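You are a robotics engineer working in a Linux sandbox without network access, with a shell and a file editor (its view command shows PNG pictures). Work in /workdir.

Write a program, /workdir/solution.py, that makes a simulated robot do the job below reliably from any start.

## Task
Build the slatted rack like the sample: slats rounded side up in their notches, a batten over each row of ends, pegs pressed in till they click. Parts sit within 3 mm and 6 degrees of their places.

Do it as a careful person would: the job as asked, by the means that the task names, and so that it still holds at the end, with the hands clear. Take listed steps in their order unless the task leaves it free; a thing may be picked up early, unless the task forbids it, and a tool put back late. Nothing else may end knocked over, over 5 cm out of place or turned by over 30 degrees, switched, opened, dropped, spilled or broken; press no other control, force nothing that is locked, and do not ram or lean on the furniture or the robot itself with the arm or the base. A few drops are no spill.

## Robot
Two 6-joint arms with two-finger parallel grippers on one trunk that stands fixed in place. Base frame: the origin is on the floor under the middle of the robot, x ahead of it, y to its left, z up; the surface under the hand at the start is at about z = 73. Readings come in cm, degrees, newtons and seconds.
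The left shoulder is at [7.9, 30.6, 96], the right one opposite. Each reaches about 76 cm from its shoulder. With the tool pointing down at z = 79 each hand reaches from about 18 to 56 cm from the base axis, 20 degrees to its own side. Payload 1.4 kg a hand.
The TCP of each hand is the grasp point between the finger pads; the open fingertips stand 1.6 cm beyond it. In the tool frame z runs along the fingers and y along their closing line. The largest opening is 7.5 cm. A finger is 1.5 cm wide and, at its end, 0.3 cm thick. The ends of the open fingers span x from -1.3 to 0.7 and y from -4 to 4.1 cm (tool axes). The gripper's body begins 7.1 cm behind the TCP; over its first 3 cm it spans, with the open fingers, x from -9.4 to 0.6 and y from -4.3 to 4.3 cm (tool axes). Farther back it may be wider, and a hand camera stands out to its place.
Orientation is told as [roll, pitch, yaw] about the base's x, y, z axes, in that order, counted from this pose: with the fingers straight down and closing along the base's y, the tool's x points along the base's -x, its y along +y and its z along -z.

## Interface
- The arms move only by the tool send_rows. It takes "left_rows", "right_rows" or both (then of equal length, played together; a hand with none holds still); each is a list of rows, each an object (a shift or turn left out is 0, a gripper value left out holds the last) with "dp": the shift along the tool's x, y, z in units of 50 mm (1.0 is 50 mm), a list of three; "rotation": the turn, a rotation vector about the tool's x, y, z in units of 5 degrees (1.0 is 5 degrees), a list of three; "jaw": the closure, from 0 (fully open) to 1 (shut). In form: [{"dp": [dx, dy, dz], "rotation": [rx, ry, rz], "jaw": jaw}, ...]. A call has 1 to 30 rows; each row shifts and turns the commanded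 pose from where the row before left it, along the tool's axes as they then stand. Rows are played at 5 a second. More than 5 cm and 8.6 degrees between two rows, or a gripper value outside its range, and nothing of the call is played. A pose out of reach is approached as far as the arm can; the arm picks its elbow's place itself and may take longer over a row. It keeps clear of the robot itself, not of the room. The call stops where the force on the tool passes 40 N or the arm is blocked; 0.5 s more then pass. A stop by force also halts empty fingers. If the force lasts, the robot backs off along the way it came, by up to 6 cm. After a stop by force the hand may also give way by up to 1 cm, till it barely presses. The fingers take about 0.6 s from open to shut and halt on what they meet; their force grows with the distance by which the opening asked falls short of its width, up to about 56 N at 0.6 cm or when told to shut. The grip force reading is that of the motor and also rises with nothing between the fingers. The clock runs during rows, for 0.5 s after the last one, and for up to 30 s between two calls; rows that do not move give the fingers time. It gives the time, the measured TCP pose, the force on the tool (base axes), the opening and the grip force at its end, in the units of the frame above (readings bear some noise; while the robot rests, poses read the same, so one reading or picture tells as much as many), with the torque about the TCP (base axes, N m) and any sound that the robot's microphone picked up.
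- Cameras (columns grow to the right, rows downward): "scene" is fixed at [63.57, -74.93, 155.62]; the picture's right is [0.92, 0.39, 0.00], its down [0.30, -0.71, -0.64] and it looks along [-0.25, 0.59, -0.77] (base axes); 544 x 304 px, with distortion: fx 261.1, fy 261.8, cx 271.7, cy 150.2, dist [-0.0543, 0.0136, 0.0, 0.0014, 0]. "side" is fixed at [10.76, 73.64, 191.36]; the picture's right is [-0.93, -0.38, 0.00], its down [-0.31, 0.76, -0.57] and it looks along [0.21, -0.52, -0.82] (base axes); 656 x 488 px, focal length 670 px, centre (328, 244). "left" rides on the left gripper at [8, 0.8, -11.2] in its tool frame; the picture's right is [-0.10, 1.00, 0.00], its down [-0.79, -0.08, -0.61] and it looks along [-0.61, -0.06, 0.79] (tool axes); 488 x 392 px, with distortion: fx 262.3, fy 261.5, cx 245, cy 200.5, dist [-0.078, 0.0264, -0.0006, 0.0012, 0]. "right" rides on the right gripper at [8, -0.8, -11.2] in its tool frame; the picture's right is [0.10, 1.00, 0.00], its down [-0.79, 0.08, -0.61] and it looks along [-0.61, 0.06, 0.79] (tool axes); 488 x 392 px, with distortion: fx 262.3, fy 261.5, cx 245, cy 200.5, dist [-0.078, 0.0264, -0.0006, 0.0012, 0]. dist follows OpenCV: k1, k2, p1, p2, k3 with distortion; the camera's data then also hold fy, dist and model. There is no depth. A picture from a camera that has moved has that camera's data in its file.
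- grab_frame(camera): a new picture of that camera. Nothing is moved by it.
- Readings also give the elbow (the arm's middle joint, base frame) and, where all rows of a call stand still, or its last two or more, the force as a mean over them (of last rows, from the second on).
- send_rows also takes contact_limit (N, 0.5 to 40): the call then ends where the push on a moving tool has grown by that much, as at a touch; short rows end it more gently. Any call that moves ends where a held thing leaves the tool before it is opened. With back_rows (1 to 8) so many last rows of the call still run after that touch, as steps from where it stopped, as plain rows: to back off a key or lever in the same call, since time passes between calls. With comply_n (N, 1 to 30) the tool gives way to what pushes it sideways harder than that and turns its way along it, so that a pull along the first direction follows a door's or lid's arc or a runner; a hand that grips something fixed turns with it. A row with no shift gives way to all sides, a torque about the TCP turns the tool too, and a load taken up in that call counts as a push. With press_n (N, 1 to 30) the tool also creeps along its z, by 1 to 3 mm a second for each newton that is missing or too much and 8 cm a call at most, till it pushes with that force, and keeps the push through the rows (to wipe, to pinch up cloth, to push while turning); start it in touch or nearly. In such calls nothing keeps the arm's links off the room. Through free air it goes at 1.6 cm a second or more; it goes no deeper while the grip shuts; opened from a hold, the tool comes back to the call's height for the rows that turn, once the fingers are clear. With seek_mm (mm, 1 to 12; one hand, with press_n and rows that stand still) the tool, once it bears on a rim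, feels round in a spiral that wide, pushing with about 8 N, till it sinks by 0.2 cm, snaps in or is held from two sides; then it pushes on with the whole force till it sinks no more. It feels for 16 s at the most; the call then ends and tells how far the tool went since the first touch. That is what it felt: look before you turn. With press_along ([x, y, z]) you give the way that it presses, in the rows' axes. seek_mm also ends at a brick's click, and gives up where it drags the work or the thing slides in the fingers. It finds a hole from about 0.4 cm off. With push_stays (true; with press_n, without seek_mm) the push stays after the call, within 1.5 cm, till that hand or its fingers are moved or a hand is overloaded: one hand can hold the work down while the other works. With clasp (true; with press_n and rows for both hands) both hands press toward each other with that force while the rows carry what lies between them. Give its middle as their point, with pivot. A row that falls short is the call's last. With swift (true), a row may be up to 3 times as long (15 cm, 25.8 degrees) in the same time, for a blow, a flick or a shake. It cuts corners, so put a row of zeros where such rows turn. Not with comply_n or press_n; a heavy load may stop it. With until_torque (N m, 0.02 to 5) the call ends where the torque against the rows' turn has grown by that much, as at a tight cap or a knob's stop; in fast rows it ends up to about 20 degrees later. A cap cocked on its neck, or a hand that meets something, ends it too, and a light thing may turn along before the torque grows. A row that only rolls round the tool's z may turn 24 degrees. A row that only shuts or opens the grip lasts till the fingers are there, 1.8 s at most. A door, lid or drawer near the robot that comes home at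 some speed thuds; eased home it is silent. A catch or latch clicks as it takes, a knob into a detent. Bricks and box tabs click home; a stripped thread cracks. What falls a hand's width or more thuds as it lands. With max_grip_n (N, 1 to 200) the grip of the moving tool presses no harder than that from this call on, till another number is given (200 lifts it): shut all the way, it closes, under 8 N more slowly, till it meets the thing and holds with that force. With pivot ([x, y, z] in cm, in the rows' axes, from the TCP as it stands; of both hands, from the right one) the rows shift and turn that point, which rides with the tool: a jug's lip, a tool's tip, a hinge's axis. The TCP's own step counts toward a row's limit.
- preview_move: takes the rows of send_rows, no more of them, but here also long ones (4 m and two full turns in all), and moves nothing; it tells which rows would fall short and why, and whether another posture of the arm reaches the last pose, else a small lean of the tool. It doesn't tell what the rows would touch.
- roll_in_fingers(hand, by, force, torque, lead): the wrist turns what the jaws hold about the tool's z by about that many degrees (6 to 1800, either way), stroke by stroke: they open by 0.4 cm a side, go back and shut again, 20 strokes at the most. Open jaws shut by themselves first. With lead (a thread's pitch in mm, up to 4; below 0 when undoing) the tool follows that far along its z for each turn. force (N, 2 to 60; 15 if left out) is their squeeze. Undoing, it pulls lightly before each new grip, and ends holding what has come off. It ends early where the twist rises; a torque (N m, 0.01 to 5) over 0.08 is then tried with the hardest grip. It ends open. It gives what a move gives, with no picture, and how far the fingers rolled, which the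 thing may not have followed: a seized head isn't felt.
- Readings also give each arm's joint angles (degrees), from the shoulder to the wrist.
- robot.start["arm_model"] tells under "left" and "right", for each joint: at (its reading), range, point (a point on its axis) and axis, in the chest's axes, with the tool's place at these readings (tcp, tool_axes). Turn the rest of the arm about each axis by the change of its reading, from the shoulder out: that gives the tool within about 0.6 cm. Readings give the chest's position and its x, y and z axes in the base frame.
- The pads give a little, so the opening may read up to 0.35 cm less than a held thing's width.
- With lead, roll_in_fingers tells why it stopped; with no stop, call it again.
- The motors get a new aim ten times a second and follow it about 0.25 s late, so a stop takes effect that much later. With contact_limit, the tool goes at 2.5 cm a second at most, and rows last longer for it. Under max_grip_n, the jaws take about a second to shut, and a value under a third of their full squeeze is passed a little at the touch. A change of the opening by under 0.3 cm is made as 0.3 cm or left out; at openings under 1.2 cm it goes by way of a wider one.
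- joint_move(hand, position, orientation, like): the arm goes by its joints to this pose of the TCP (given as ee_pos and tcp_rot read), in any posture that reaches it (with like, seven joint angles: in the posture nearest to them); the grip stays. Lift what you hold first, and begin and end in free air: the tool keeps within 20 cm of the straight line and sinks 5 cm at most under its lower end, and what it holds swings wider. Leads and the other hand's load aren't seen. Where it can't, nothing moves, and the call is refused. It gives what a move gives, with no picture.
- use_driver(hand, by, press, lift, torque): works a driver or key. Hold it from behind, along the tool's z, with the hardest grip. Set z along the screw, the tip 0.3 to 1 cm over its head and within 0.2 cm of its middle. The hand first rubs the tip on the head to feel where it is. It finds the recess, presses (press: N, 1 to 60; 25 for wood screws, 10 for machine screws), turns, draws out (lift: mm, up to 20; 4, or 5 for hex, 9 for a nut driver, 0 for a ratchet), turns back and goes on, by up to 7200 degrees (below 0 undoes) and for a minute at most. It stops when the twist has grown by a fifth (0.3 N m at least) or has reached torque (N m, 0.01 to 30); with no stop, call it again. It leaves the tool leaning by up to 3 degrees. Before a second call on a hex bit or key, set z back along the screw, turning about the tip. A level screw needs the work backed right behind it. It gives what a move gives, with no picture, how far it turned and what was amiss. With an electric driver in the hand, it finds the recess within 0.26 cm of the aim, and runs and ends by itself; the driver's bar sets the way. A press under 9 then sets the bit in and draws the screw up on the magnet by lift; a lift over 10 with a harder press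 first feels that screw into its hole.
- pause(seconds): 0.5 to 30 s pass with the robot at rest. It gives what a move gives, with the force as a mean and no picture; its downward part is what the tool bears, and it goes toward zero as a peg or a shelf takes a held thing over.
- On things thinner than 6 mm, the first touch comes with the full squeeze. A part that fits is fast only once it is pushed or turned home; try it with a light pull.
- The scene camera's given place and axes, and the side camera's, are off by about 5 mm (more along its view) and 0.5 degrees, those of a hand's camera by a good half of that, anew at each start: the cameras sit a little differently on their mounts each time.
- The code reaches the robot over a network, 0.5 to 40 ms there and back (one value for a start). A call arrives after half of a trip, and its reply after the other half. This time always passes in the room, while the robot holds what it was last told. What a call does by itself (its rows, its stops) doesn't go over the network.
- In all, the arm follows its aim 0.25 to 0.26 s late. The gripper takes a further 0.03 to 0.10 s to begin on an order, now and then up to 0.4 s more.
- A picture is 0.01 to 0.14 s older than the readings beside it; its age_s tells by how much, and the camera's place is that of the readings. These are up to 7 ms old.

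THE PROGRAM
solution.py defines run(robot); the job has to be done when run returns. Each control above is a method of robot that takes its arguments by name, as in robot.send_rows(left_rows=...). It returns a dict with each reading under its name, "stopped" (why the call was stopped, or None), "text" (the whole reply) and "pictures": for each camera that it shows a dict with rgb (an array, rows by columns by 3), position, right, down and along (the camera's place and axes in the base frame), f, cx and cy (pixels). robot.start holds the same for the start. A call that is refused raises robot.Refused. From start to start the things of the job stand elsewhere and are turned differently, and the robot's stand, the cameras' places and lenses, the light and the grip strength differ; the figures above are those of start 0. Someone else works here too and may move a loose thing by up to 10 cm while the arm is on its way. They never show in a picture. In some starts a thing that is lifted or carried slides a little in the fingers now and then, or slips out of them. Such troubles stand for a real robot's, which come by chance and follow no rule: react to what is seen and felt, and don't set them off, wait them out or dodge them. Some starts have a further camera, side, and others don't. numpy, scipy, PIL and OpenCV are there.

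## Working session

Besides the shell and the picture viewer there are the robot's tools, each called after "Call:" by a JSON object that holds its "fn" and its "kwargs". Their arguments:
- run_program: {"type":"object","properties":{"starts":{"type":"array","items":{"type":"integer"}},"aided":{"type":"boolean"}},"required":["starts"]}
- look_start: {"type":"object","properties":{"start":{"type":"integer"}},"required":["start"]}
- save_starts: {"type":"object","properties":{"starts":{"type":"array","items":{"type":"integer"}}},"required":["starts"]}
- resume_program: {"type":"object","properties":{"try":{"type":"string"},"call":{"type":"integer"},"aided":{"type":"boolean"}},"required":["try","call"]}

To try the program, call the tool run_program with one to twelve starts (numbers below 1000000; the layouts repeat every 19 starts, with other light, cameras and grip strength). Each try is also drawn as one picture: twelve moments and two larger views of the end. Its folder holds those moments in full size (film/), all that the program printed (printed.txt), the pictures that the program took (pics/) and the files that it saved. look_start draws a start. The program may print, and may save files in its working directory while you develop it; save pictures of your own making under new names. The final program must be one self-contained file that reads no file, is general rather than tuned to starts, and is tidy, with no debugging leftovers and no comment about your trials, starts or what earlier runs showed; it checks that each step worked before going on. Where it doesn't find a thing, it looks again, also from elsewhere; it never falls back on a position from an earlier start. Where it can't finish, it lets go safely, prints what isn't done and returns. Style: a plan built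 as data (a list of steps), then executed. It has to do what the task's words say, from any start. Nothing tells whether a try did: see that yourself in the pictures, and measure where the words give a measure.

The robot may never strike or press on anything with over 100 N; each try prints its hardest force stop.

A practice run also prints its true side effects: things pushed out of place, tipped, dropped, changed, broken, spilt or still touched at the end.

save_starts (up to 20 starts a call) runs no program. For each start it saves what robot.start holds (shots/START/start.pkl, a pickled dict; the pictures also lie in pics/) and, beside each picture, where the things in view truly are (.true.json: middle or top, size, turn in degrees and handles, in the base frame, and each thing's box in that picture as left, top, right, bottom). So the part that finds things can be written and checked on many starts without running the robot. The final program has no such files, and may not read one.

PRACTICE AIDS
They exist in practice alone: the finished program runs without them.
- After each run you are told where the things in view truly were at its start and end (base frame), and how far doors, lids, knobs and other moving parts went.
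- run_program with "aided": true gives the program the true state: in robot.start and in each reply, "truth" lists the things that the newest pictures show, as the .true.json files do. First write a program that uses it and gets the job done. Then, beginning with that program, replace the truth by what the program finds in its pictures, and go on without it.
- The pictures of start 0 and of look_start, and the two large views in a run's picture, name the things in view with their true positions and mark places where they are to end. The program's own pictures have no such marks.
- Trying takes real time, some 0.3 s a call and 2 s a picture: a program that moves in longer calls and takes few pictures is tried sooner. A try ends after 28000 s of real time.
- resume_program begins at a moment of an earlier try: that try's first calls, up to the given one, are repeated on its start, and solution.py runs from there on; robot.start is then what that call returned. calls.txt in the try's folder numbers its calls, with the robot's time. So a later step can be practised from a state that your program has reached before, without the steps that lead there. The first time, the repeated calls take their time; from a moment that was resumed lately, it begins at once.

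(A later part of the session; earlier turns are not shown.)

```bash
cd /workdir && cat src/a_base.py src/b_shapes.py src/c_vision.py
```

```text
"""Builds the slatted rack: nine slats, two battens, four pegs.

Lengths are in cm. A pose is a 4 x 4 matrix. The hand cameras find every part by fitting
its drawing to the edges in a picture, and steer it to its place relative to the frame.
"""
import collections
import itertools
import re

import cv2
import numpy as np
from scipy.optimize import least_squares
from scipy.spatial import ConvexHull
from scipy.spatial.transform import Rotation

norm = np.linalg.norm


class Setback(Exception):
    """A step did not work out; it may be tried again."""


# ---------------------------------------------------------------- poses

def pose(rotation=np.eye(3), position=(0, 0, 0)):
    matrix = np.eye(4)
    matrix[:3, :3], matrix[:3, 3] = rotation, position
    return matrix


def shift(x=0.0, y=0.0, z=0.0):
    return pose(position=(x, y, z))


def twist(vector):
    """The pose for a shift (first three numbers) and a rotation vector (last three)."""
    return pose(cv2.Rodrigues(np.array(vector[3:], float))[0], vector[:3])


def turn(axis, degrees):
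    return twist(np.radians(degrees) * np.eye(6)[3 + "xyz".index(axis)])


def untwist(matrix):
    return np.r_[matrix[:3, 3], Rotation.from_matrix(matrix[:3, :3]).as_rotvec()]


def inverse(matrix):
    return pose(matrix[:3, :3].T, -matrix[:3, :3].T @ matrix[:3, 3])


def apply(matrix, points):
    return np.asarray(points, float) @ matrix[:3, :3].T + matrix[:3, 3]


def squared_up(rotation):
    left, _, right = np.linalg.svd(rotation)
    return left @ right


def heading(matrix):
    return np.degrees(np.arctan2(matrix[1, 0], matrix[0, 0]))


def blend(start, end, share):
    return start @ twist(untwist(inverse(start) @ end) * share)


FINGERS_DOWN = pose(np.diag([-1.0, 1.0, -1.0]))


def hand_pose(position, yaw=0.0, lean=0.0, roll=0.0):
    """A tool pose; with a positive lean the fingers point ahead and the camera sinks."""
    return shift(*position) @ turn("z", yaw) @ turn("y", -lean) @ turn("x", roll) @ FINGERS_DOWN


# ---------------------------------------------------------------- drawings of the parts

class Shape:
    """Convex solids of one colour, with points along their edges and holes (x, y, z, radius)."""

    def __init__(self, solids, colour, holes=(), gap=0.5):
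        self.colour, self.holes = np.log(colour), holes
        self.solids, self.corners = solids, np.vstack(solids)
        faces, points, tangents = [], [], []
        for corners in map(np.array, solids):
            hull = ConvexHull(corners)
            faces.append(np.unique(hull.equations.round(6), axis=0))
            for i, triangle in enumerate(hull.simplices):
                for k, j in enumerate(hull.neighbors[i]):
                    if i < j and norm(hull.equations[i] - hull.equations[j]) > 1e-4:
                        a, b = corners[np.delete(triangle, k)]
                        count = int(norm(b - a) / gap + 0.7)
                        points += [a + (b - a) * (n + 0.5) / count for n in range(count)]
                        tangents += [(b - a) / norm(b - a)] * count
        for (x, y, z, radius), angle in itertools.product(holes, np.arange(16) * np.pi / 8):
            points.append((x + radius * np.cos(angle), y + radius * np.sin(angle), z))
            tangents.append((-np.sin(angle), np.cos(angle), 0))
        self.points, self.tangents = np.array(points), np.array(tangents)
        self.faces = faces
        self.bounds = np.array([(np.min(solid, 0), np.max(solid, 0)) for solid in solids])

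    def cast(self, origin, rays):
        """How far each ray goes to the shape, the normal there, and whether it is in a hole."""
        depth, normal = np.full(len(rays), np.inf), np.zeros((len(rays), 3))
        slabs = (self.bounds - origin).astype(np.float32)[..., None] / rays.T.astype(np.float32)
        near, far = slabs.min(1).max(1), slabs.max(1).min(1)
        for faces, passing in zip(self.faces, (near <= far) & (far > 0)):
            i = np.flatnonzero(passing)
            if len(i):
                slope = rays[i] @ faces[:, :3].T
                reach = -(faces[:, :3] @ origin + faces[:, 3]) / slope
                entries = np.where(slope < 0, reach, -np.inf)
                entry, leave = entries.max(1), np.where(slope > 0, reach, np.inf).min(1)
                hit = (0 < entry) & (entry < leave) & (entry < depth[i])
                depth[i[hit]], normal[i[hit]] = entry[hit], faces[entries[hit].argmax(1), :3]
        spot = origin + np.minimum(depth, 1e3)[:, None] * rays
        hollow = np.zeros(len(rays), bool)
        for x, y, z, radius in self.holes:
            hollow |= (norm(spot[:, :2] - (x, y), axis=1) < radius) & (abs(spot[:, 2] - z) < 0.01)
        return depth, normal, hollow


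def box(xs, ys, zs):
    return np.array(list(itertools.product(xs, ys, zs)), float)


def turned(*profile):
    """A solid turned about x from (x, radius) pairs."""
    angles = np.arange(20) * np.pi / 10
    return np.array([(x, r * np.cos(a), r * np.sin(a)) for x, r in profile for a in angles])


TABLE_COLOUR, HOLE_COLOUR = np.log((140, 135, 120)), np.log((35, 24, 16))
FRAME_HALF, FRAME_TOP, NOTCH_FLOOR, NOTCH_PITCH = (10.0, 17.6), 3.0, 1.75, 3.359
HOLE_X, HOLE_Y = 8.6, 16.32
SLAT_HALF, SLAT_TOP, BATTEN_HALF, BATTEN_TOP = 9.3, 1.2, 17.6, 1.1
PEG_HEAD, PEG_TIP, PEG_RADIUS, PEG_SHANK, PEG_RESTS = 0.7, 3.5, 0.9, 0.37, (0, 12.5)
WIDTH = {"green slat": 2.0, "pale slat": 1.3, "batten": 2.4, "peg": 2 * PEG_RADIUS}
PATTERN = (["green slat"] + ["pale slat"] * 3) * 2 + ["green slat"]
NOTCH_Y = (np.arange(len(PATTERN)) - len(PATTERN) // 2) * NOTCH_PITCH


def frame_shape():
    (half_x, half_y), rail, wall, bar = FRAME_HALF, 7.2, 9.425, 15.05
    halves = np.array([WIDTH[kind] / 2 + 0.07 for kind in PATTERN])
    solids = []
    for s in (-1, 1):
        solids.append(box((-half_x, half_x), (s * bar, s * half_y), (0, FRAME_TOP)))
        solids.append(box((s * rail, s * half_x), (-bar, bar), (0, NOTCH_FLOOR)))
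        solids.append(box((s * wall, s * half_x), (-bar, bar), (NOTCH_FLOOR, FRAME_TOP)))
        for tooth in zip(np.r_[-bar, NOTCH_Y + halves], np.r_[NOTCH_Y - halves, bar]):
            crown = tooth + np.array([0.12, -0.12]) * (np.abs(tooth) < bar)
            solids.append(np.vstack([box((s * rail, s * wall), tooth, (NOTCH_FLOOR, FRAME_TOP - 0.18)),
                                     box((s * rail, s * wall), crown, [FRAME_TOP])]))
    holes = [(x, y, FRAME_TOP, 0.45) for x in (-HOLE_X, HOLE_X) for y in (-HOLE_Y, HOLE_Y)]
    return Shape(solids, (150, 105, 68), holes, gap=0.7)


def slat_shape(width, colour, side=0.85, top=SLAT_TOP):
    across = np.linspace(-1, 1, 7)
    outline = [(-1, 0), (1, 0)] + list(zip(across, top - (top - side) * across ** 2))
    corners = [(x, y * width / 2, z) for x in (-SLAT_HALF, SLAT_HALF) for y, z in outline]
    return Shape([corners], colour, gap=0.3)


def batten_shape(hole=0.48):
    half = WIDTH["batten"] / 2
    solid = box((-BATTEN_HALF, BATTEN_HALF), (-half, half), (0, BATTEN_TOP))
    return Shape([solid], (130, 88, 65), [(x, 0, BATTEN_TOP, hole) for x in (-HOLE_Y, HOLE_Y)], 0.4)


def peg_shape():
    head = turned((-PEG_HEAD, 0.7), (0.3 - PEG_HEAD, PEG_RADIUS), (PEG_HEAD, PEG_RADIUS))
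    stem = turned((PEG_HEAD, PEG_SHANK), (PEG_TIP - 0.4, PEG_SHANK), (PEG_TIP, 0.22))
    return Shape([head, stem], (190, 150, 95), gap=0.15)


SHAPES = {"frame": frame_shape(), "batten": batten_shape(), "peg": peg_shape(),
          "green slat": slat_shape(WIDTH["green slat"], (120, 150, 55)),
          "pale slat": slat_shape(WIDTH["pale slat"], (215, 195, 130)),
          "edgewise slat": slat_shape(SLAT_TOP, (120, 150, 55), 1.9, WIDTH["green slat"])}
SHAPES["standing peg"] = Shape([apply(shift(z=PEG_HEAD) @ turn("y", -90), solid)
                                for solid in SHAPES["peg"].solids], (190, 150, 95), gap=0.15)


def finger_solids(opening, sections):
    """Both fingers, from their cross sections (z, far x, near x, inner y, outer y)."""
    rings = [box(xs, ys, [z]) for z, xs, ys in ((s[0], s[1:3], s[3:]) for s in sections)]
    pieces = [np.vstack(pair) + (0, opening / 2, 0) for pair in zip(rings, rings[1:])]
    return pieces + [piece * (1, -1, 1) for piece in pieces]


def fingertips_shape():
    shape = Shape(finger_solids(FULL_OPENING, FINGER[:3]), (45, 45, 43), gap=0.2)
    low = shape.points[:, 2] > -2.2
    shape.points, shape.tangents = shape.points[low], shape.tangents[low]
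    return shape


FULL_OPENING = 7.5
FINGER = [(1.6, -0.62, 0.6, 0, 0.27), (-1.14, -2.67, 0.67, 0, 0.69), (-3.5, -4.56, 0.62, 0.13, 1.7),
          (-4.8, -5.6, 0.6, 0.2, 2.35), (-6.4, -7, 0.6, 0.3, 2.5)]
PALM = box((-9.4, 0.6), (-4.4, 4.4), (-10.1, -6.4))
SHAPES["fingertips"] = fingertips_shape()


class Thing:
    """A part of some kind at some pose; score tells how well its edges were found.

    A loose part is astray if it lies on or in the frame, or on another part.
    """

    def __init__(self, kind, where, score=0.0, astray=False):
        self.kind, self.pose, self.score, self.astray = kind, where, score, astray
        self.shape, self.certainty, self.share = SHAPES[kind], None, 0.0

    @property
    def centre(self):
        return self.pose[:3, 3]

# ---------------------------------------------------------------- seeing

GAMMA, LUMA, DRAWING_ERROR = 2.2, np.float32([0.3, 0.59, 0.11]), 0.07
OPPONENT = np.array([[0.33, 0.45, 0.22], [1.3, -1.3, 0], [0.65, 0.65, -1.3]])
TABLE_HUE = OPPONENT[1:] @ TABLE_COLOUR
PALE_TINT = np.float32([1.14, 1, 0.62])


def camera_pose(picture):
    axes = np.c_[picture["right"], picture["down"], picture["along"]]
    return pose(squared_up(axes), picture["position"])


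def hues(colours):
    return np.log(colours) @ OPPONENT[1:].T


def balanced(rgb):
    """A picture without its colour cast, and with the hue that glare bleaches out of pale wood."""
    sparse = rgb[::4, ::4]
    grey = (norm(hues(sparse) - TABLE_HUE, axis=2) < 0.35) & (abs(sparse[..., 1] - 155) < 85)
    cast = np.median(hues(sparse[grey]), axis=0) - TABLE_HUE if grey.any() else np.zeros(2)
    neutral = rgb / np.exp(np.linalg.solve(OPPONENT, np.r_[0, cast])).astype(np.float32)
    bleached = ((rgb[..., :2].min(2, keepdims=True) - 222) / 20).clip(0, 1)
    return neutral + bleached * (neutral[..., 1:2] * PALE_TINT - neutral)


class View:
    """A picture with its lens and the pose that it was taken from."""

    def __init__(self, picture, where):
        self.pose = where
        rgb = picture["rgb"].astype(np.float32) + 4
        layers = np.dstack([balanced(rgb), (rgb @ LUMA) ** GAMMA])
        self.layers = cv2.GaussianBlur(layers, (0, 0), 0.6)
        self.image = self.layers[..., :3]
        self.focal = np.array([picture["f"], picture.get("fy", picture["f"])])
        self.middle = np.array([picture["cx"], picture["cy"]])
        self.lens = np.array(picture.get("dist", np.zeros(5)), float)
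        self.hidden = self.cover([])

    def cover(self, solids):
        """A mask of the picture's rim and of what these solids (in camera axes) cover."""
        mask = np.ones(self.image.shape[:2], np.uint8)
        mask[1:-1, 1:-1] = 0
        for corners in solids:
            if corners[:, 2].max() > 3:
                cv2.fillConvexPoly(mask, cv2.convexHull(self.pixels(corners).astype(np.int32)), 1)
        return cv2.dilate(mask, np.ones((5, 5), np.uint8))

    def pixels(self, points):
        x, y = (points[:, :2] / np.maximum(points[:, 2:], 0.5)).T
        k1, k2, p1, p2, k3 = self.lens
        r2 = x * x + y * y
        gain = 1 + np.polyval([k3, k2, k1, 0], np.minimum(r2, 3))
        return self.middle + self.focal * np.c_[x * gain + 2 * p1 * x * y + p2 * (r2 + 2 * x * x),
                                                y * gain + 2 * p2 * x * y + p1 * (r2 + 2 * y * y)]

    def rays(self, pixels):
        """World directions through these pixels, one unit deep along the camera's axis."""
        flat = cv2.undistortPoints(((pixels - self.middle) / self.focal)[:, None], np.eye(3),
                                   self.lens)[:, 0]
        return np.c_[flat, np.ones(len(flat))] @ self.pose[:3, :3].T + 1e-9

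    def shows(self, points):
        """Which of these points (in camera axes) are in the clear part of the picture."""
        column, row = np.clip(self.pixels(points), 0, np.array(self.hidden.shape[::-1]) - 1).T
        ahead = (points[:, 2] > 3) & (norm(points[:, :2], axis=1) < 1.5 * points[:, 2])
        return ahead & (self.hidden[row.astype(int), column.astype(int)] == 0)

    def sample(self, pixels):
        return cv2.remap(self.layers, pixels.astype(np.float32), None, cv2.INTER_LINEAR,
                         borderMode=cv2.BORDER_REPLICATE)


def paint(things, origin, rays):
    """The depth and the (logarithmic) colour expected along each ray."""
    depth, colour = np.full(len(rays), np.inf), np.tile(TABLE_COLOUR, (len(rays), 1))
    for thing in things:
        rotation = thing.pose[:3, :3]
        reach, normal, hollow = thing.shape.cast((origin - thing.centre) @ rotation, rays @ rotation)
        shade = np.log(0.55 + 0.6 * (normal @ rotation[2]).clip(0, 0.75))
        own = np.where(hollow[:, None], HOLE_COLOUR, thing.shape.colour + shade[:, None])
        colour[reach < depth] = own[reach < depth]
        depth = np.minimum(depth, reach)
    return depth, colour


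def image_edges(view, thing, index):
    """Where these edge points of a thing fall in a view, and the direction across each edge."""
    seen_from = inverse(view.pose) @ thing.pose
    points = thing.shape.points[index]
    pixels = view.pixels(apply(seen_from, points))
    along = view.pixels(apply(seen_from, points + 0.02 * thing.shape.tangents[index])) - pixels
    length = norm(along, axis=1) + 1e-9
    return pixels, np.c_[-along[:, 1], along[:, 0]] / length[:, None], length / 0.02


def expected_edges(view, thing, scene):
    """The edge points of a thing that should show in a view, with the colour step at each
    and the side (-1, 1, or 0 for both) on which the thing's own hue lies."""
    points = apply(inverse(view.pose) @ thing.pose, thing.shape.points)
    index = np.flatnonzero(view.shows(points))
    if not len(index):
        return index, None, None
    pixels, across, scale = image_edges(view, thing, index)
    probes = pixels + np.array([-2.0, -0.05, 0.05, 2.0])[:, None, None] * across
    depth, colour = paint(scene, view.pose[:3, 3], view.rays(probes.reshape(-1, 2)))
    depth, colour = depth.reshape(4, -1), colour.reshape(4, -1, 3)
    step = (colour[3] - colour[0]) @ OPPONENT.T
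    tints = norm(np.diff(colour, axis=0) @ OPPONENT[1:].T, axis=2)
    light = np.exp(GAMMA * colour @ LUMA)
    jumps = abs(np.diff(light, axis=0)) / light.max(0)
    new_hue = norm(step[:, 1:], axis=1) > 0.12
    curved = thing.kind.endswith(("slat", "peg"))
    rounded = new_hue & (tints[1] > 0.1) & curved
    alone = rounded | (jumps[0] + jumps[2] < np.maximum(jumps[1], 0.3))
    alone &= tints[0] + tints[2] < tints[1] + 0.35
    plain = (new_hue & (tints[1] > 0.1)) | ((jumps[1] > 0.45) & (new_hue | (abs(step[:, 0]) > 0.2)))
    plain &= new_hue | (not curved)
    in_front = points[index, 2] - depth[1:3].min(0) < np.where(rounded, 1.5, 0.25)
    keep = plain & alone & in_front & (scale > 2)
    own = norm((colour - thing.shape.colour) @ OPPONENT[1:].T, axis=2) < 0.01
    step *= np.where(new_hue[:, None], (0.3, 1, 1), (1, 0, 0))
    return index[keep], step[keep], (new_hue * (1.0 * own[3] - own[0]))[keep]


def summit(curves, weights):
    """The place (in samples, with its fraction) and height of each curve's best local peak."""
    before, here, after = curves[:, :-2], curves[:, 1:-1], curves[:, 2:]
    heights = here * (here >= before) * (here >= after)
    rows, best = np.arange(len(curves)), (heights * weights[..., 1:-1]).argmax(1)
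    fraction = (before - after) / np.minimum(before - 2 * here + after, -1e-9) / 2
    return best + 1 + fraction[rows, best].clip(-1, 1), (heights * (weights[..., 1:-1] > 0))[rows, best]


def find_edges(view, thing, pixels, across, steps, sides, reach):
    """How far across each expected edge the picture has such a step; nan where it has none.

    Colour picks the edge; brightness, which is sharper, places it wherever it changes too.
    """
    offsets = np.arange(-reach - 2, reach + 2.01, 0.5)
    line = pixels[:, None] + offsets[:, None] * across[:, None]
    along = np.c_[across[:, 1], -across[:, 0]][:, None]
    profile = sum(view.sample(line + k * along) for k in (-1, 0, 1)) / 3
    slope, offsets = profile[:, 2:] - profile[:, :-2], offsets[1:-1]
    level = cv2.blur(profile[:, 1:-1], (9, 1), borderType=cv2.BORDER_REPLICATE)
    sought = steps / norm(steps, axis=1, keepdims=True) @ OPPONENT
    match = (slope[..., :3] / level[..., :3] * sought[:, None]).sum(2)
    weights = np.exp(-0.6 * (offsets / reach) ** 2)
    if thing.kind == "fingertips":
        match = abs(match)
    else:
        strange = norm(hues(profile[..., :3]) - OPPONENT[1:] @ thing.shape.colour, axis=2)
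        match = np.maximum(match, 0.6 * (strange[:, :-2] - strange[:, 2:]) * sides[:, None])
        inner = np.where(sides[:, None] > 0, np.roll(strange, -4, 1), np.roll(strange, 4, 1))[:, 1:-1]
        weights = weights * (0.3 + np.exp(-(inner / 0.3) ** 2))
    place, height = summit(match, weights)
    polarity = np.where(steps[:, 1:].any(1)[:, None], np.sign(slope[..., 3]), np.sign(steps[:, :1]))
    contrast = slope[..., 3] * polarity / level[np.arange(len(place)), place.astype(int), 3:]
    apart = abs(np.arange(len(offsets)) - place[:, None])
    sharp_place, sharpness = summit(contrast, np.maximum(1 - (apart / 4.5) ** 2, 0.1 * (apart < 10)))
    sharp = sharpness > np.where(abs(sharp_place - place) < 4.5, 0.1, 1)
    found = offsets[0] + np.where(sharp, sharp_place, place) / 2
    return np.where(height > 0.02, found, np.nan)


def measure_edges(lead, expected, reach):
    """How far the expected edges are off, and how they move when the leading part does."""
    slopes, offsets = [], []
    for view, part, index, steps, sides in expected:
        pixels, across, _ = image_edges(view, part, index)
        distance = apply(inverse(view.pose) @ part.pose, part.shape.points[index])[:, 2]
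        blur = np.maximum(1, DRAWING_ERROR * view.focal[0] / distance)
        offsets.append(find_edges(view, part, pixels, across, steps, sides, reach) / blur)
        points = apply(inverse(lead.pose) @ part.pose, part.shape.points[index])
        moved = [view.pixels(apply(inverse(view.pose) @ lead.pose @ twist(1e-4 * e), points))
                 for e in np.eye(6)]
        slopes.append((((np.array(moved) - pixels) * across).sum(2) / blur).T / 1e-4)
    return np.vstack(slopes), np.concatenate(offsets)


def fit(views, thing, others, doubt, reach, riders=()):
    """Moves a thing, with riders on it, till its edges lie on those found within reach pixels.

    doubt tells how far it may be off along (cm) and about (degrees) its own axes. The score is
    the share of the expected edges that is found, in the direction where that share is least.
    """
    guess, prior = thing.pose, np.diag((np.array(doubt) * np.repeat([1, np.pi / 180], 3)) ** -2.0)
    parts = [Thing(part.kind, part.pose) for part in (thing, *riders)]
    thing, seats = parts[0], [inverse(guess) @ rider.pose for rider in riders]
    for turn_number, reach in enumerate([r for r in (20, 14, 10, 7, 4) if r <= reach] + [3, 2]):
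        if turn_number % 3 == 0 or reach == 2:
            expected = [(view, part, *expected_edges(view, part, [*parts, *others]))
                        for view in views for part in parts]
            expected = [entry for entry in expected if len(entry[2])]
        if sum(len(entry[2]) for entry in expected) < 12:
            return Thing(thing.kind, guess)
        slopes, offsets = measure_edges(thing, expected, reach)
        found, offsets = np.isfinite(offsets), np.nan_to_num(offsets)
        so_far, step = untwist(inverse(guess) @ thing.pose), np.zeros(6)
        for width in np.geomspace(0.5 * reach, max(0.5, 0.12 * reach), 5):
            weighted = slopes.T * (found / (1 + ((offsets - slopes @ step) / width) ** 2))
            step = np.linalg.solve(weighted @ slopes + prior, weighted @ offsets - prior @ so_far)
        thing.pose = thing.pose @ twist(step)
        for rider, seat in zip(parts[1:], seats):
            rider.pose = thing.pose @ seat
    agreeing = slopes[found & (abs(offsets - slopes @ step) < 0.9)]
    thing.certainty, thing.share = agreeing.T @ agreeing, len(agreeing) / len(slopes)
    shares = np.linalg.solve(slopes.T @ slopes + prior, thing.certainty + prior)
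    thing.score = min(np.linalg.eigvals(shares).real.min(), thing.share)
    return thing


def presence(view, thing, others):
    """The share of a thing that has its own hue in a view rather than that of what lies behind."""
    middle = np.mean(thing.shape.solids[0], axis=0)
    points = apply(inverse(view.pose) @ thing.pose, middle + 0.6 * (thing.shape.points - middle))
    pixels = view.pixels(np.vstack([points[view.shows(points)], points[:1]]))
    own, behind = (paint(scene, view.pose[:3, 3], view.rays(pixels))[1] @ OPPONENT[1:].T
                   for scene in ([thing, *others], others))
    seen = hues(view.sample(pixels[:, None])[:, 0, :3])
    votes = norm(seen - own, axis=1) < norm(seen - behind, axis=1)
    votes = votes[norm(own - behind, axis=1) > 0.25]
    return (votes.sum() + 2) / (len(votes) + 4)


def ring_marks(view, slat):
    """How dark the rings of a slat's nodes are along its right edge, its middle and its left edge."""
    half, top = slat.shape.corners.max(0)[1:]
    points = box(np.arange(-6, 6, 0.04), (-0.75 * half, 0, 0.75 * half), [top - 0.1])
    points[:, 2] -= 0.3 * (points[:, 1] / half) ** 2
    points, stretch = apply(inverse(view.pose) @ slat.pose, points), np.ones((15, 1))
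    light = np.log(view.sample(view.pixels(points).reshape(-1, 3, 2))[..., 1])
    clear = cv2.erode(view.shows(points).reshape(-1, 3).astype(np.uint8), stretch)
    return (cv2.morphologyEx(light, cv2.MORPH_BLACKHAT, stretch) * clear).max(0)


def best_of(things, enough=np.inf):
    """The first thing with a score that is enough, or else the one with the highest."""
    best = None
    for thing in things:
        if best is None or thing.score > best.score:
            best = thing
        if best.score > enough:
            break
    return best


def likeness(view, kind):
    """For each pixel: from 1 for the colour of this kind of part to -1 for another."""
    hue, wanted = hues(view.image) - TABLE_HUE, OPPONENT[1:] @ SHAPES[kind].colour - TABLE_HUE
    amount = hue @ wanted / (wanted @ wanted)
    aside = abs(hue @ (wanted[1], -wanted[0])) / (wanted @ wanted) / np.maximum(amount, 0.7)
    like = ((amount - 0.35) / 0.25).clip(0, 1) * ((0.6 - aside) / 0.2).clip(0, 1)
    if kind in ("pale slat", "peg"):
        red = view.image[..., 0]
        glint = red / cv2.morphologyEx(red, cv2.MORPH_OPEN, np.ones((19, 19))) * (red > 200)
        like = np.maximum(like, ((glint - 1.15) / 0.15).clip(0, 1) * (hue[..., 0] > -0.15))
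    return 2 * like - 1


def novelty(view, kind, scene):
    """The likeness to a kind of part, as far as the things of a scene do not account for it."""
    rows, columns = view.hidden.shape
    pixels = box(np.arange(1, columns, 3), np.arange(1, rows, 3), [0])[:, :2]
    depth, colour = paint(scene, view.pose[:3, 3], view.rays(pixels))
    layers = np.c_[colour @ OPPONENT[1:].T, np.isfinite(depth)].reshape(-1, (rows + 1) // 3, 3)
    layers = cv2.resize(layers.transpose(1, 0, 2), (columns, rows), interpolation=cv2.INTER_NEAREST)
    expected, seen, own = layers[..., :2], hues(view.image), OPPONENT[1:] @ SHAPES[kind].colour
    nearer = ((norm(seen - expected, axis=2) - norm(seen - own, axis=2)) / 0.08).clip(-1, 1)
    like = likeness(view, kind)
    telling = norm(expected - own, axis=2) > 0.15
    return np.where(layers[..., 2], np.minimum(like, nearer) * telling, like)


def floor_grid(region, cell, height):
    xs, ys = (np.arange(low, high, cell) for low, high in region)
    return np.stack(np.meshgrid(xs, ys, [height], indexing="ij"), -1)[:, :, 0]


def chart(view, values, grid, others):
    """Per-pixel values laid out on a grid of points; 0 where these are hidden or out of view."""
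    seen_from = inverse(view.pose)
    taken = [apply(seen_from @ thing.pose, solid) for thing in others for solid in thing.shape.solids]
    values = (values * (view.hidden + view.cover(taken) == 0)).astype(np.float32)
    points = apply(seen_from, grid.reshape(-1, 3))
    pixels = view.pixels(points).astype(np.float32).reshape(*grid.shape[:2], 2)
    return cv2.remap(values, pixels, None, cv2.INTER_LINEAR) * view.shows(points).reshape(grid.shape[:2])


def stencil(kind, yaw, cell):
    """A kind's outline from above, as weights that are positive in it and negative around it."""
    half = int((norm(SHAPES[kind].corners[:, :2], axis=1).max() + 1.2) / cell)
    inside = np.zeros((2 * half + 1, 2 * half + 1), np.uint8)
    for solid in SHAPES[kind].solids:
        outline = (apply(turn("z", yaw), solid)[:, 1::-1] / cell + half) * 16
        cv2.fillConvexPoly(inside, cv2.convexHull(outline.astype(np.int32)), 1, shift=4)
    distance = cv2.distanceTransform(1 - inside, cv2.DIST_L2, 3) * cell
    around = (distance > 0.2) & (distance < 1.1)
    return ((inside / inside.sum() - around / around.sum()) / 2).astype(np.float32)


def spot(views, maps, kind, others, height, region, most):
    """Likely places (x, y, yaw, likelihood) of a kind of part, from its likeness in each view."""
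    cell, yaws = {"frame": (0.5, range(-45, 46, 3)), "batten": (0.4, range(-90, 90, 2)),
                  "peg": (0.2, range(0, 360, 15))}.get(kind, (0.3, range(-90, 90, 3)))
    grid = floor_grid(region, cell, height)
    votes = np.array([chart(view, values, grid, others) for view, values in zip(views, maps)])
    weights = [(30 / norm(grid - view.pose[:3, 3], axis=2)) ** 6 for view in views] * (votes != 0)
    votes = ((votes * weights).sum(0) / (weights.sum(0) + 1e-9)).astype(np.float32)
    scores = np.array([cv2.filter2D(votes, -1, stencil(kind, yaw, cell), borderType=0)
                       for yaw in yaws])
    best, places = scores.max(0), []
    while len(places) < most and best.max() > 0.3:
        i, j = np.unravel_index(best.argmax(), best.shape)
        x, y, yaw = *grid[i, j, :2], yaws[scores[:, i, j].argmax()]
        places.append((x, y, yaw, best[i, j]))
        local = apply(inverse(shift(x, y) @ turn("z", yaw)), grid)
        best[(abs(local) < abs(SHAPES[kind].corners).max(0) + (1.0, 0.6, np.inf)).all(2)] = 0
    return places
```

```bash
cd /workdir && cat src/d_arm.py src/g_plan.py
```

```text
# ---------------------------------------------------------------- the arms

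JOINTS = [0, 1, 3, 4, 5, 6]      # of the seven angles in a reading, those that move


class Chain:
    """The kinematics of one arm, as its motors tell them."""

    def __init__(self, model, chest):
        self.home = np.radians(model["at"])[JOINTS]
        self.limits = np.radians(model["range"])[JOINTS].T
        self.points = apply(chest, np.array(model["point"])[JOINTS])
        axes = np.array(model["axis"])[JOINTS] @ chest[:3, :3].T
        self.axes = axes / norm(axes, axis=1, keepdims=True)
        self.tool = chest @ pose(squared_up(np.array(model["tool_axes"]).T), model["tcp"])
        self.screws = np.zeros((6, 4, 4))
        for screw, point, axis in zip(self.screws, self.points, self.axes):
            screw[:3, :3], screw[:3, 3] = np.cross(np.eye(3), axis), np.cross(point, axis)

    def links(self, q):
        angle = (q - self.home)[:, None, None]
        steps = np.eye(4) + np.sin(angle) * self.screws
        steps += (1 - np.cos(angle)) * (self.screws @ self.screws)
        return np.array(list(itertools.accumulate(steps, np.matmul)))

    def forward(self, q):
        return self.links(q)[-1] @ self.tool

    def jacobian(self, q):
        """The tool's pose and how it shifts and turns with each joint."""
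        links = self.links(q)
        tool = links[-1] @ self.tool
        axes = (links[:, :3, :3] @ self.axes[:, :, None])[..., 0]
        points = (links[:, :3, :3] @ self.points[:, :, None])[..., 0] + links[:, :3, 3]
        return tool, np.vstack([np.cross(axes, tool[:3, 3] - points).T, axes.T])

    def solve(self, target, q):
        """The joint angles for a pose, sought from q, and by how much they miss it."""
        weight = np.array([1, 1, 1, 15, 15, 15])
        for _ in range(30):
            tool, jacobian = self.jacobian(q)
            rotation = cv2.Rodrigues(target[:3, :3] @ tool[:3, :3].T)[0][:, 0]
            error = np.r_[target[:3, 3] - tool[:3, 3], rotation] * weight
            jacobian = jacobian * weight[:, None]
            step = np.linalg.solve(jacobian.T @ jacobian + 0.3 * np.eye(6), jacobian.T @ error)
            last, q = q, np.clip(q + step * min(1, 0.4 / (abs(step).max() + 1e-12)), *self.limits)
            if abs(q - last).max() < 2e-5:
                break
        return q, norm(error)


class Errors:
    """How the true joints and camera differ from the readings: learnt from pictures."""

    DOUBT = np.r_[np.radians([0.6, 0.6, 0.6, 2, 2, 3]),      # joint offsets
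                  0.3, 0.3, 0.3, np.radians([0.4] * 3),      # camera mount
                  np.radians([0.05, 0.08, 0.3, 0.1])]        # give of three joints, play of the first
    USUAL = np.r_[np.zeros(12), np.radians([0.06, 0.06, 0.35, -0.15])]

    def __init__(self, chain, mount):
        self.chain, self.given_mount, self.values = chain, mount, self.USUAL

    def weight_torques(self, q):
        links = self.chain.links(q)
        points = (links[:, :3, :3] @ self.chain.points[:, :, None])[..., 0] + links[:, :3, 3]
        axis = links[1, :3, :3] @ self.chain.axes[1]
        hand = apply(links[-1] @ self.chain.tool, (-3, 0, -8))
        centres = np.array([points[1] + points[2], points[2] + points[3], points[3] + hand]) / 2
        centres, weights = np.vstack([centres, hand]), np.array([14, 10, 8, 9]) / 100
        lever = np.cross((0, 0, -1), axis)
        signs = self.chain.axes[1:4] @ self.chain.axes[1]
        return signs * [weights[i:] @ (centres[i:] - points[i + 1]) @ lever for i in range(3)]

    def joint_errors(self, q, drive, values):
        errors = values[:6].copy()
        errors[1:4] += values[12:15] * self.weight_torques(q)
        errors[0] += values[15] * drive
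        return errors

    def tool(self, q, drive=0.0, values=None):
        values = self.values if values is None else values
        return self.chain.forward(q + self.joint_errors(q, drive, values))

    def mount(self, values=None):
        return self.given_mount @ twist((self.values if values is None else values)[6:12])


FRICTION = np.radians([0.25, 0.75, 0.55, 0.42, 0.42, 0.38])
USUAL_LEAD = np.array([-FRICTION, FRICTION])
STIFFNESS = np.array([8000, 8000, 8000, 1000, 1000, 1000])       # N cm per radian
MOST_BEND = np.array([0.14, 0.165, 0.11, 0.125])                 # more counts as a blocked arm
WRIST_BEND, MOST_SLANT = 0.08, 0.3                               # radians; N per N
BRISK, EASY, SLOW = 1.0, 0.5, 0.12
BASE_PLATE = (16.4, 43.5, 85.2)      # its front, sides and top, with the room that the robot keeps
GRIPPER_HULL = box(np.linspace(-8.9, 0.5, 5), (-1, 0, 1), np.linspace(-12, -3.2, 5))
CAMERA_HULL = turned((4, 1), (7.2, 1.9), (9.8, 1.5), (10.4, 0)) - (0, 0, 11.5)


def outside(beyond):
    """The least distance from a box, of points that lie this far beyond its faces."""
    return (norm(beyond.clip(0), axis=-1) + beyond.max(-1).clip(None, 0)).min()


def within(tolerance, one, other, points):
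    """Whether the points of a body agree between two poses, to a tolerance for each axis."""
    return norm((apply(one, points) - apply(other, points)) / tolerance, axis=1).max() < 1


class Arm:
    """One arm: its joints as read (q) and as commanded (aim), its load, the upward force on it."""

    def __init__(self, robot, side):
        start = robot.start
        self.robot, self.side, self.sign = robot, side, 1 if side == "left" else -1
        chest = pose(squared_up(np.array(start["chest axes"]).T), start["chest position"])
        self.chain = Chain(start["arm_model"][side], chest)
        self.parking = hand_pose((29, 36 * self.sign, 99), lean=8)
        self.q, self.drive, self.clicked = self.chain.home, 0.0, False
        self.read(start)
        picture = robot.grab_frame(camera=side)["pictures"][side]
        mount = inverse(self.chain.forward(self.q)) @ camera_pose(picture)
        self.errors = Errors(self.chain, mount)
        self.aim, self.lead = None, USUAL_LEAD
        self.load, self.tried = None, []

    def read(self, reply):
        angles = Rotation.from_euler("xyz", reply[f"{self.side}_tcp_rot"], degrees=True)
        self.note_tool(pose(angles.as_matrix(), reply[f"{self.side}_ee_pos"]) @ FINGERS_DOWN,
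                       np.radians(reply[f"{self.side}_joint angles"])[JOINTS])
        self.opening, self.reply = reply[f"{self.side}_opening"], reply
        self.upthrust = reply[f"{self.side}_ft_force"][2]
        self.clicked |= bool(re.search("heard:.*(snap|click)", reply["text"]))

    def note_tool(self, tool, angles):
        """Refines the joint angles by the tool's reading, and follows the first joint's play."""
        last, self.q = self.q, self.chain.solve(tool, angles)[0]
        self.drive = np.clip(self.drive + (self.q[0] - last[0]) / -Errors.USUAL[15], -1, 1)

    @property
    def tool(self):
        return self.errors.tool(self.q, self.drive)

    def joints_for(self, target):
        """The readings at which the tool is truly at a pose, or None if it is out of reach."""
        offset = apply(target, (-4.4, 0, -16.6)) - self.chain.points[0]
        bearing = np.arctan2(offset[1], offset[0])
        ahead = target @ FINGERS_DOWN
        roll = (bearing - np.arctan2(-ahead[0, 1], ahead[1, 1]) + np.pi) % (2 * np.pi) - np.pi
        if norm(offset[:2]) > 62 or abs(roll) > 2.4:
            return None
        guess = np.array([-self.sign * bearing, 0.5, 1.6, 0.8, np.pi / 2, -self.sign * roll])
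        q, miss = self.chain.solve(target, guess)
        q = q - self.errors.joint_errors(q, 0, self.errors.values)
        return q if miss < 0.02 and self.slack(q) > 0 else None

    def slack(self, q):
        """How many degrees the joints are from their limits and the elbow from being straight."""
        (low, high), both = self.chain.limits, np.array([q, q + self.errors.values[:6]])
        return np.degrees(min((both - low).min(), (high - both).min(), (q[2] - 0.27) / 2)) - 3

    def base_gap(self, q, opening):
        """How far the hand is from where the robot would stop it to spare its own base."""
        hull = np.vstack([GRIPPER_HULL * (1, 4.4 + opening / 5, 1), CAMERA_HULL])
        return outside(abs(apply(self.chain.forward(q), hull)) - BASE_PLATE)

    def send(self, rows, **options):
        self.read(self.robot.send_rows(**{f"{self.side}_rows": rows}, **options))
        if self.reply["stopped"] or re.search("out of reach|short", self.reply["text"]):
            self.aim = None
            raise Setback(self.reply["stopped"] or f"the {self.side} arm fell short")

    def play(self, aims, pace, opening=None, rows_per_call=30):
        """Takes the command through these joint angles, easing into and out of each."""
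        rows, limits = [], np.array([4, 0.14]) * pace
        for last, aim in zip([self.aim, *aims], aims):
            for count in itertools.count(1):
                shares = (1 - np.cos(np.linspace(0, np.pi, count + 1))) / 2
                poses = [self.chain.forward(last + (aim - last) * share) for share in shares]
                steps = np.array([untwist(inverse(a) @ b) for a, b in zip(poses, poses[1:])])
                if (norm(steps.reshape(-1, 2, 3), axis=2) < limits).all():
                    break
            rows += [{"dp": list(s[:3] / 5), "rotation": list(np.degrees(s[3:]) / 5)} for s in steps]
        if opening is not None:
            rows[0]["jaw"] = 1 - opening / FULL_OPENING
        self.aim = aims[-1]
        for i in range(0, len(rows), rows_per_call):
            self.send(rows[i:i + rows_per_call])

    def reach(self, goals, pace, opening=None, touching=False):
        """Leads the joints to these goals in turn, commanding them beyond by what friction holds.

        What they then still lack teaches the lead for next time, unless the hand touches a thing.
        """
        play = self.errors.values[15] * np.eye(6)[0]
        aims, last, drive = [], self.q, self.drive
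        for goal in goals:
            way = np.clip((goal - last - play * drive) / 0.001, -1, 1)
            drive += abs(way[0]) * (np.sign(way[0]) - drive)
            lead = self.lead.mean(0) + way * (self.lead[1] - self.lead[0]) / 2
            aims += [last + lead, goal - play * drive + lead]
            last = goal - play * drive
        self.play(aims, pace, opening)
        lack, high = last - self.q, (self.tool - self.errors.tool(goals[-1]))[2, 3]
        propped = high > 0.5 and self.upthrust > 6
        if abs(lack).max() > 0.2 or not touching and (abs(lack).max() > 0.08 or propped):
            self.aim = None
            raise Setback(f"the {self.side} arm is held back")
        if not touching:
            lead = self.lead + lack.clip(-0.01, 0.01) * (0.45 + 0.15 * np.array([-way, way]))
            self.lead = lead.clip(USUAL_LEAD - 0.02, USUAL_LEAD + 0.02)

    def move(self, targets, pace=SLOW, **options):
        """Moves the tool through poses that lie a few centimetres apart at the most."""
        goals = [self.joints_for(target) for target in targets]
        if any(goal is None for goal in goals):
            raise Setback(f"the {self.side} arm does not reach")
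        self.reach(goals, pace, **options)

    def settle(self, target, points, tolerance):
        """Moves on to a pose till these points (in tool axes) read within the tolerance."""
        for _ in range(4):
            if not within(tolerance, self.tool, target, points):
                self.move([target])

    def bend(self, q, point, force):
        """By how much the soft joints must be overdriven to push down with a point of the tool.

        Where the wrist is too weak for that, the push slants a little along the hand.
        """
        tool, jacobian = self.chain.jacobian(q)
        moves = jacobian[:3] + np.cross(jacobian[3:].T, tool[:3, :3] @ point).T
        out = np.cross(jacobian[3:, 1], (0, 0, 1)) @ moves / STIFFNESS
        down = -force * moves[2] / STIFFNESS
        slant = (np.clip(down[3], -WRIST_BEND, WRIST_BEND) - down[3]) / out[3]
        return down + out * np.clip(slant, -MOST_SLANT * force, MOST_SLANT * force)

    def strength(self, q, point):
        """The hardest push in a posture that does not count as a blocked arm."""
        return next(force for force in range(32, 0, -1)
                    if (abs(self.bend(q, point, force)[:4]) < MOST_BEND).all())

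    def push(self, point, force):
        bend = self.bend(self.q, point, force)
        aim = self.q + self.lead.mean(0) + np.tanh(bend / FRICTION) * FRICTION + bend
        self.play([aim], 0.2, rows_per_call=3)

    def grip(self, opening, **options):
        still = {"dp": [0, 0, 0]}
        self.send([{**still, "jaw": 1 - opening / FULL_OPENING}, still, still], **options)

    def go_by_joints(self, tool):
        """Moves through free air to a pose as it reads, after which the command is known."""
        angles = Rotation.from_matrix((tool @ FINGERS_DOWN)[:3, :3]).as_euler("xyz", degrees=True)
        self.read(self.robot.joint_move(hand=self.side, position=list(tool[:3, 3]),
                                        orientation=list(angles),
                                        like=self.reply[f"{self.side}_joint angles"]))
        self.aim = self.chain.solve(tool, self.q)[0]

    def back_off(self, height):
        """Rises into free air and takes up the command anew, as after a stop."""
        rise = int(height - self.tool[2, 3])
        if rise > 0:
            rows = [{"dp": list(self.tool[2, :3] / 5)}] * rise
            self.read(self.robot.send_rows(**{f"{self.side}_rows": rows}))
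        bending = max(0, 0.8 - self.q[2]) * np.array([0, -0.5, 1, -0.5, 0, 0])
        try:
            self.go_by_joints(self.chain.forward(self.q + bending))
        except self.robot.Refused:
            self.go_by_joints(self.parking)

    def look(self):
        picture = self.robot.grab_frame(camera=self.side)["pictures"][self.side]
        self.note_tool(camera_pose(picture) @ inverse(self.errors.given_mount), self.q)
        return Sight(self, picture)


class Sight(View):
    """A hand camera's view, with the readings that it was taken at."""

    def __init__(self, arm, picture):
        super().__init__(picture, None)
        self.arm, self.q, self.drive, self.opening = arm, arm.q, arm.drive, arm.opening
        self.place()

    def place(self):
        self.tool, mount = self.arm.errors.tool(self.q, self.drive), self.arm.errors.mount()
        self.pose = self.tool @ mount
        hand = finger_solids(self.opening, FINGER) + [PALM]
        self.hidden = self.cover([apply(inverse(mount), solid) for solid in hand])


# ---------------------------------------------------------------- the plan

def is_stuck(bench, arm):
    """Whether a held peg is so deep at one of the frame's holes that it may be in it."""
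    tip = abs(tip_of(bench, arm))
    return norm(tip[:2] - (HOLE_X, HOLE_Y)) < 1.5 and tip[2] < FRAME_TOP + 0.2


def clear_hands(bench):
    """Lays down whatever is held and parks both arms."""
    for arm in bench.arms:
        if arm.load:
            arm.grip(0, max_grip_n=200)
        if arm.load and arm.opening < 0.25:
            open_up(arm)
        if arm.load and arm.load.kind == "peg" and is_stuck(bench, arm):
            leave_peg(bench, arm)
        if arm.aim is None or arm.tool[2, 3] < bench.table + 9:
            arm.back_off(bench.table + 12)
        if arm.load:
            lay_aside(bench, arm)
    for arm in bench.arms:
        if bench.site is None:
            arm.go_by_joints(arm.parking)
        else:
            travel(bench, arm, arm.parking)


def is_tidy(bench, _):
    return not any(thing.astray for thing in bench.loose)


def is_in(bench, place):
    return place in bench.built


def is_laid(bench, place):
    """Whether a batten is over its holes, or pinned by a peg at each of them."""
    pegs = [peg for peg in PEG_PLACES if place in peg.rests_on]
    return is_over_holes(bench, place) or all(peg in bench.built for peg in pegs)


def has_clicked(bench, place):
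    return place in bench.clicked


def is_laid_out(bench, place):
    return place in bench.laid_out or place in bench.built or drawn_by(bench) > LEEWAY


def is_near(bench, _):
    return wanted_draw(bench) < LEEWAY


def is_back(bench, _):
    return drawn_by(bench) < LEEWAY


def peg_steps(places):
    return [step for place in places
            for step in ((set_peg, place, is_in), (press_peg, place, has_clicked))]


# Each step is an action, the place that it works on, and the test of whether it is done.
PLAN = ([(put_right, RACK, is_tidy)]
        + [(seat_slat, place, is_in) for place in SLAT_PLACES]
        + [(lay_batten, place, is_laid) for place in BATTEN_PLACES]
        + peg_steps(PEG_PLACES[2:])
        + [(lay_out_peg, place, is_laid_out) for place in reversed(PEG_PLACES[:2])]
        + [(draw_rack_near, RACK, is_near)]
        + peg_steps(PEG_PLACES[:2])
        + [(push_rack_back, RACK, is_back)])
MOST_TRIES = {"lay_out_peg": 3, "draw_rack_near": 4}         # of steps that only ease the work
PATIENCE = 7                         # rounds that may pass without getting further


def steps_left(bench):
    if bench.outline is None:
        return [step[:2] for step in PLAN]
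    return [(action, place) for action, place, is_done in PLAN if not is_done(bench, place)
            and bench.tries[action, place] < MOST_TRIES.get(action.__name__, np.inf)]


def work_round(bench):
    """Takes stock and does the steps that are left; tells whether there were none."""
    clear_hands(bench)
    take_stock(bench)
    for count in range(2 * len(PLAN)):
        if not steps_left(bench):
            return count == 0
        action, place = steps_left(bench)[0]
        bench.tries[action, place] += 1
        action(bench, place)
        bench.level_frame()
        for arm in bench.arms:
            arm.tried = []
    return False


def attempt(action, bench):
    """What an action gives, or None after a setback."""
    try:
        return action(bench)
    except (Setback, bench.arms[0].robot.Refused) as setback:
        print("Setback:", setback)
        return None


def wind_up(bench):
    """Leaves the hands empty and parked, and the rack where it stood; tells whether that is so."""
    clear_hands(bench)
    if bench.tries[draw_rack_near, RACK] and not is_back(bench, RACK):
        push_rack_back(bench, RACK)
        return False
    return True


def run(robot):
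    """Works through the plan till a fresh look finds every step done."""
    bench, most, idle_rounds = Bench(robot), 0, 0
    while idle_rounds < PATIENCE and not attempt(work_round, bench):
        done = len(bench.built) + len(bench.clicked)
        most, idle_rounds = max(most, done), 0 if done > most else idle_rounds + 1
    if not any(attempt(wind_up, bench) for _ in range(4)):
        attempt(clear_hands, bench)
    undone = [f"{action.__name__} ({place.name})" for action, place in steps_left(bench)]
    print("Not done: " + ", ".join(undone) if undone else "The rack is built.")
```

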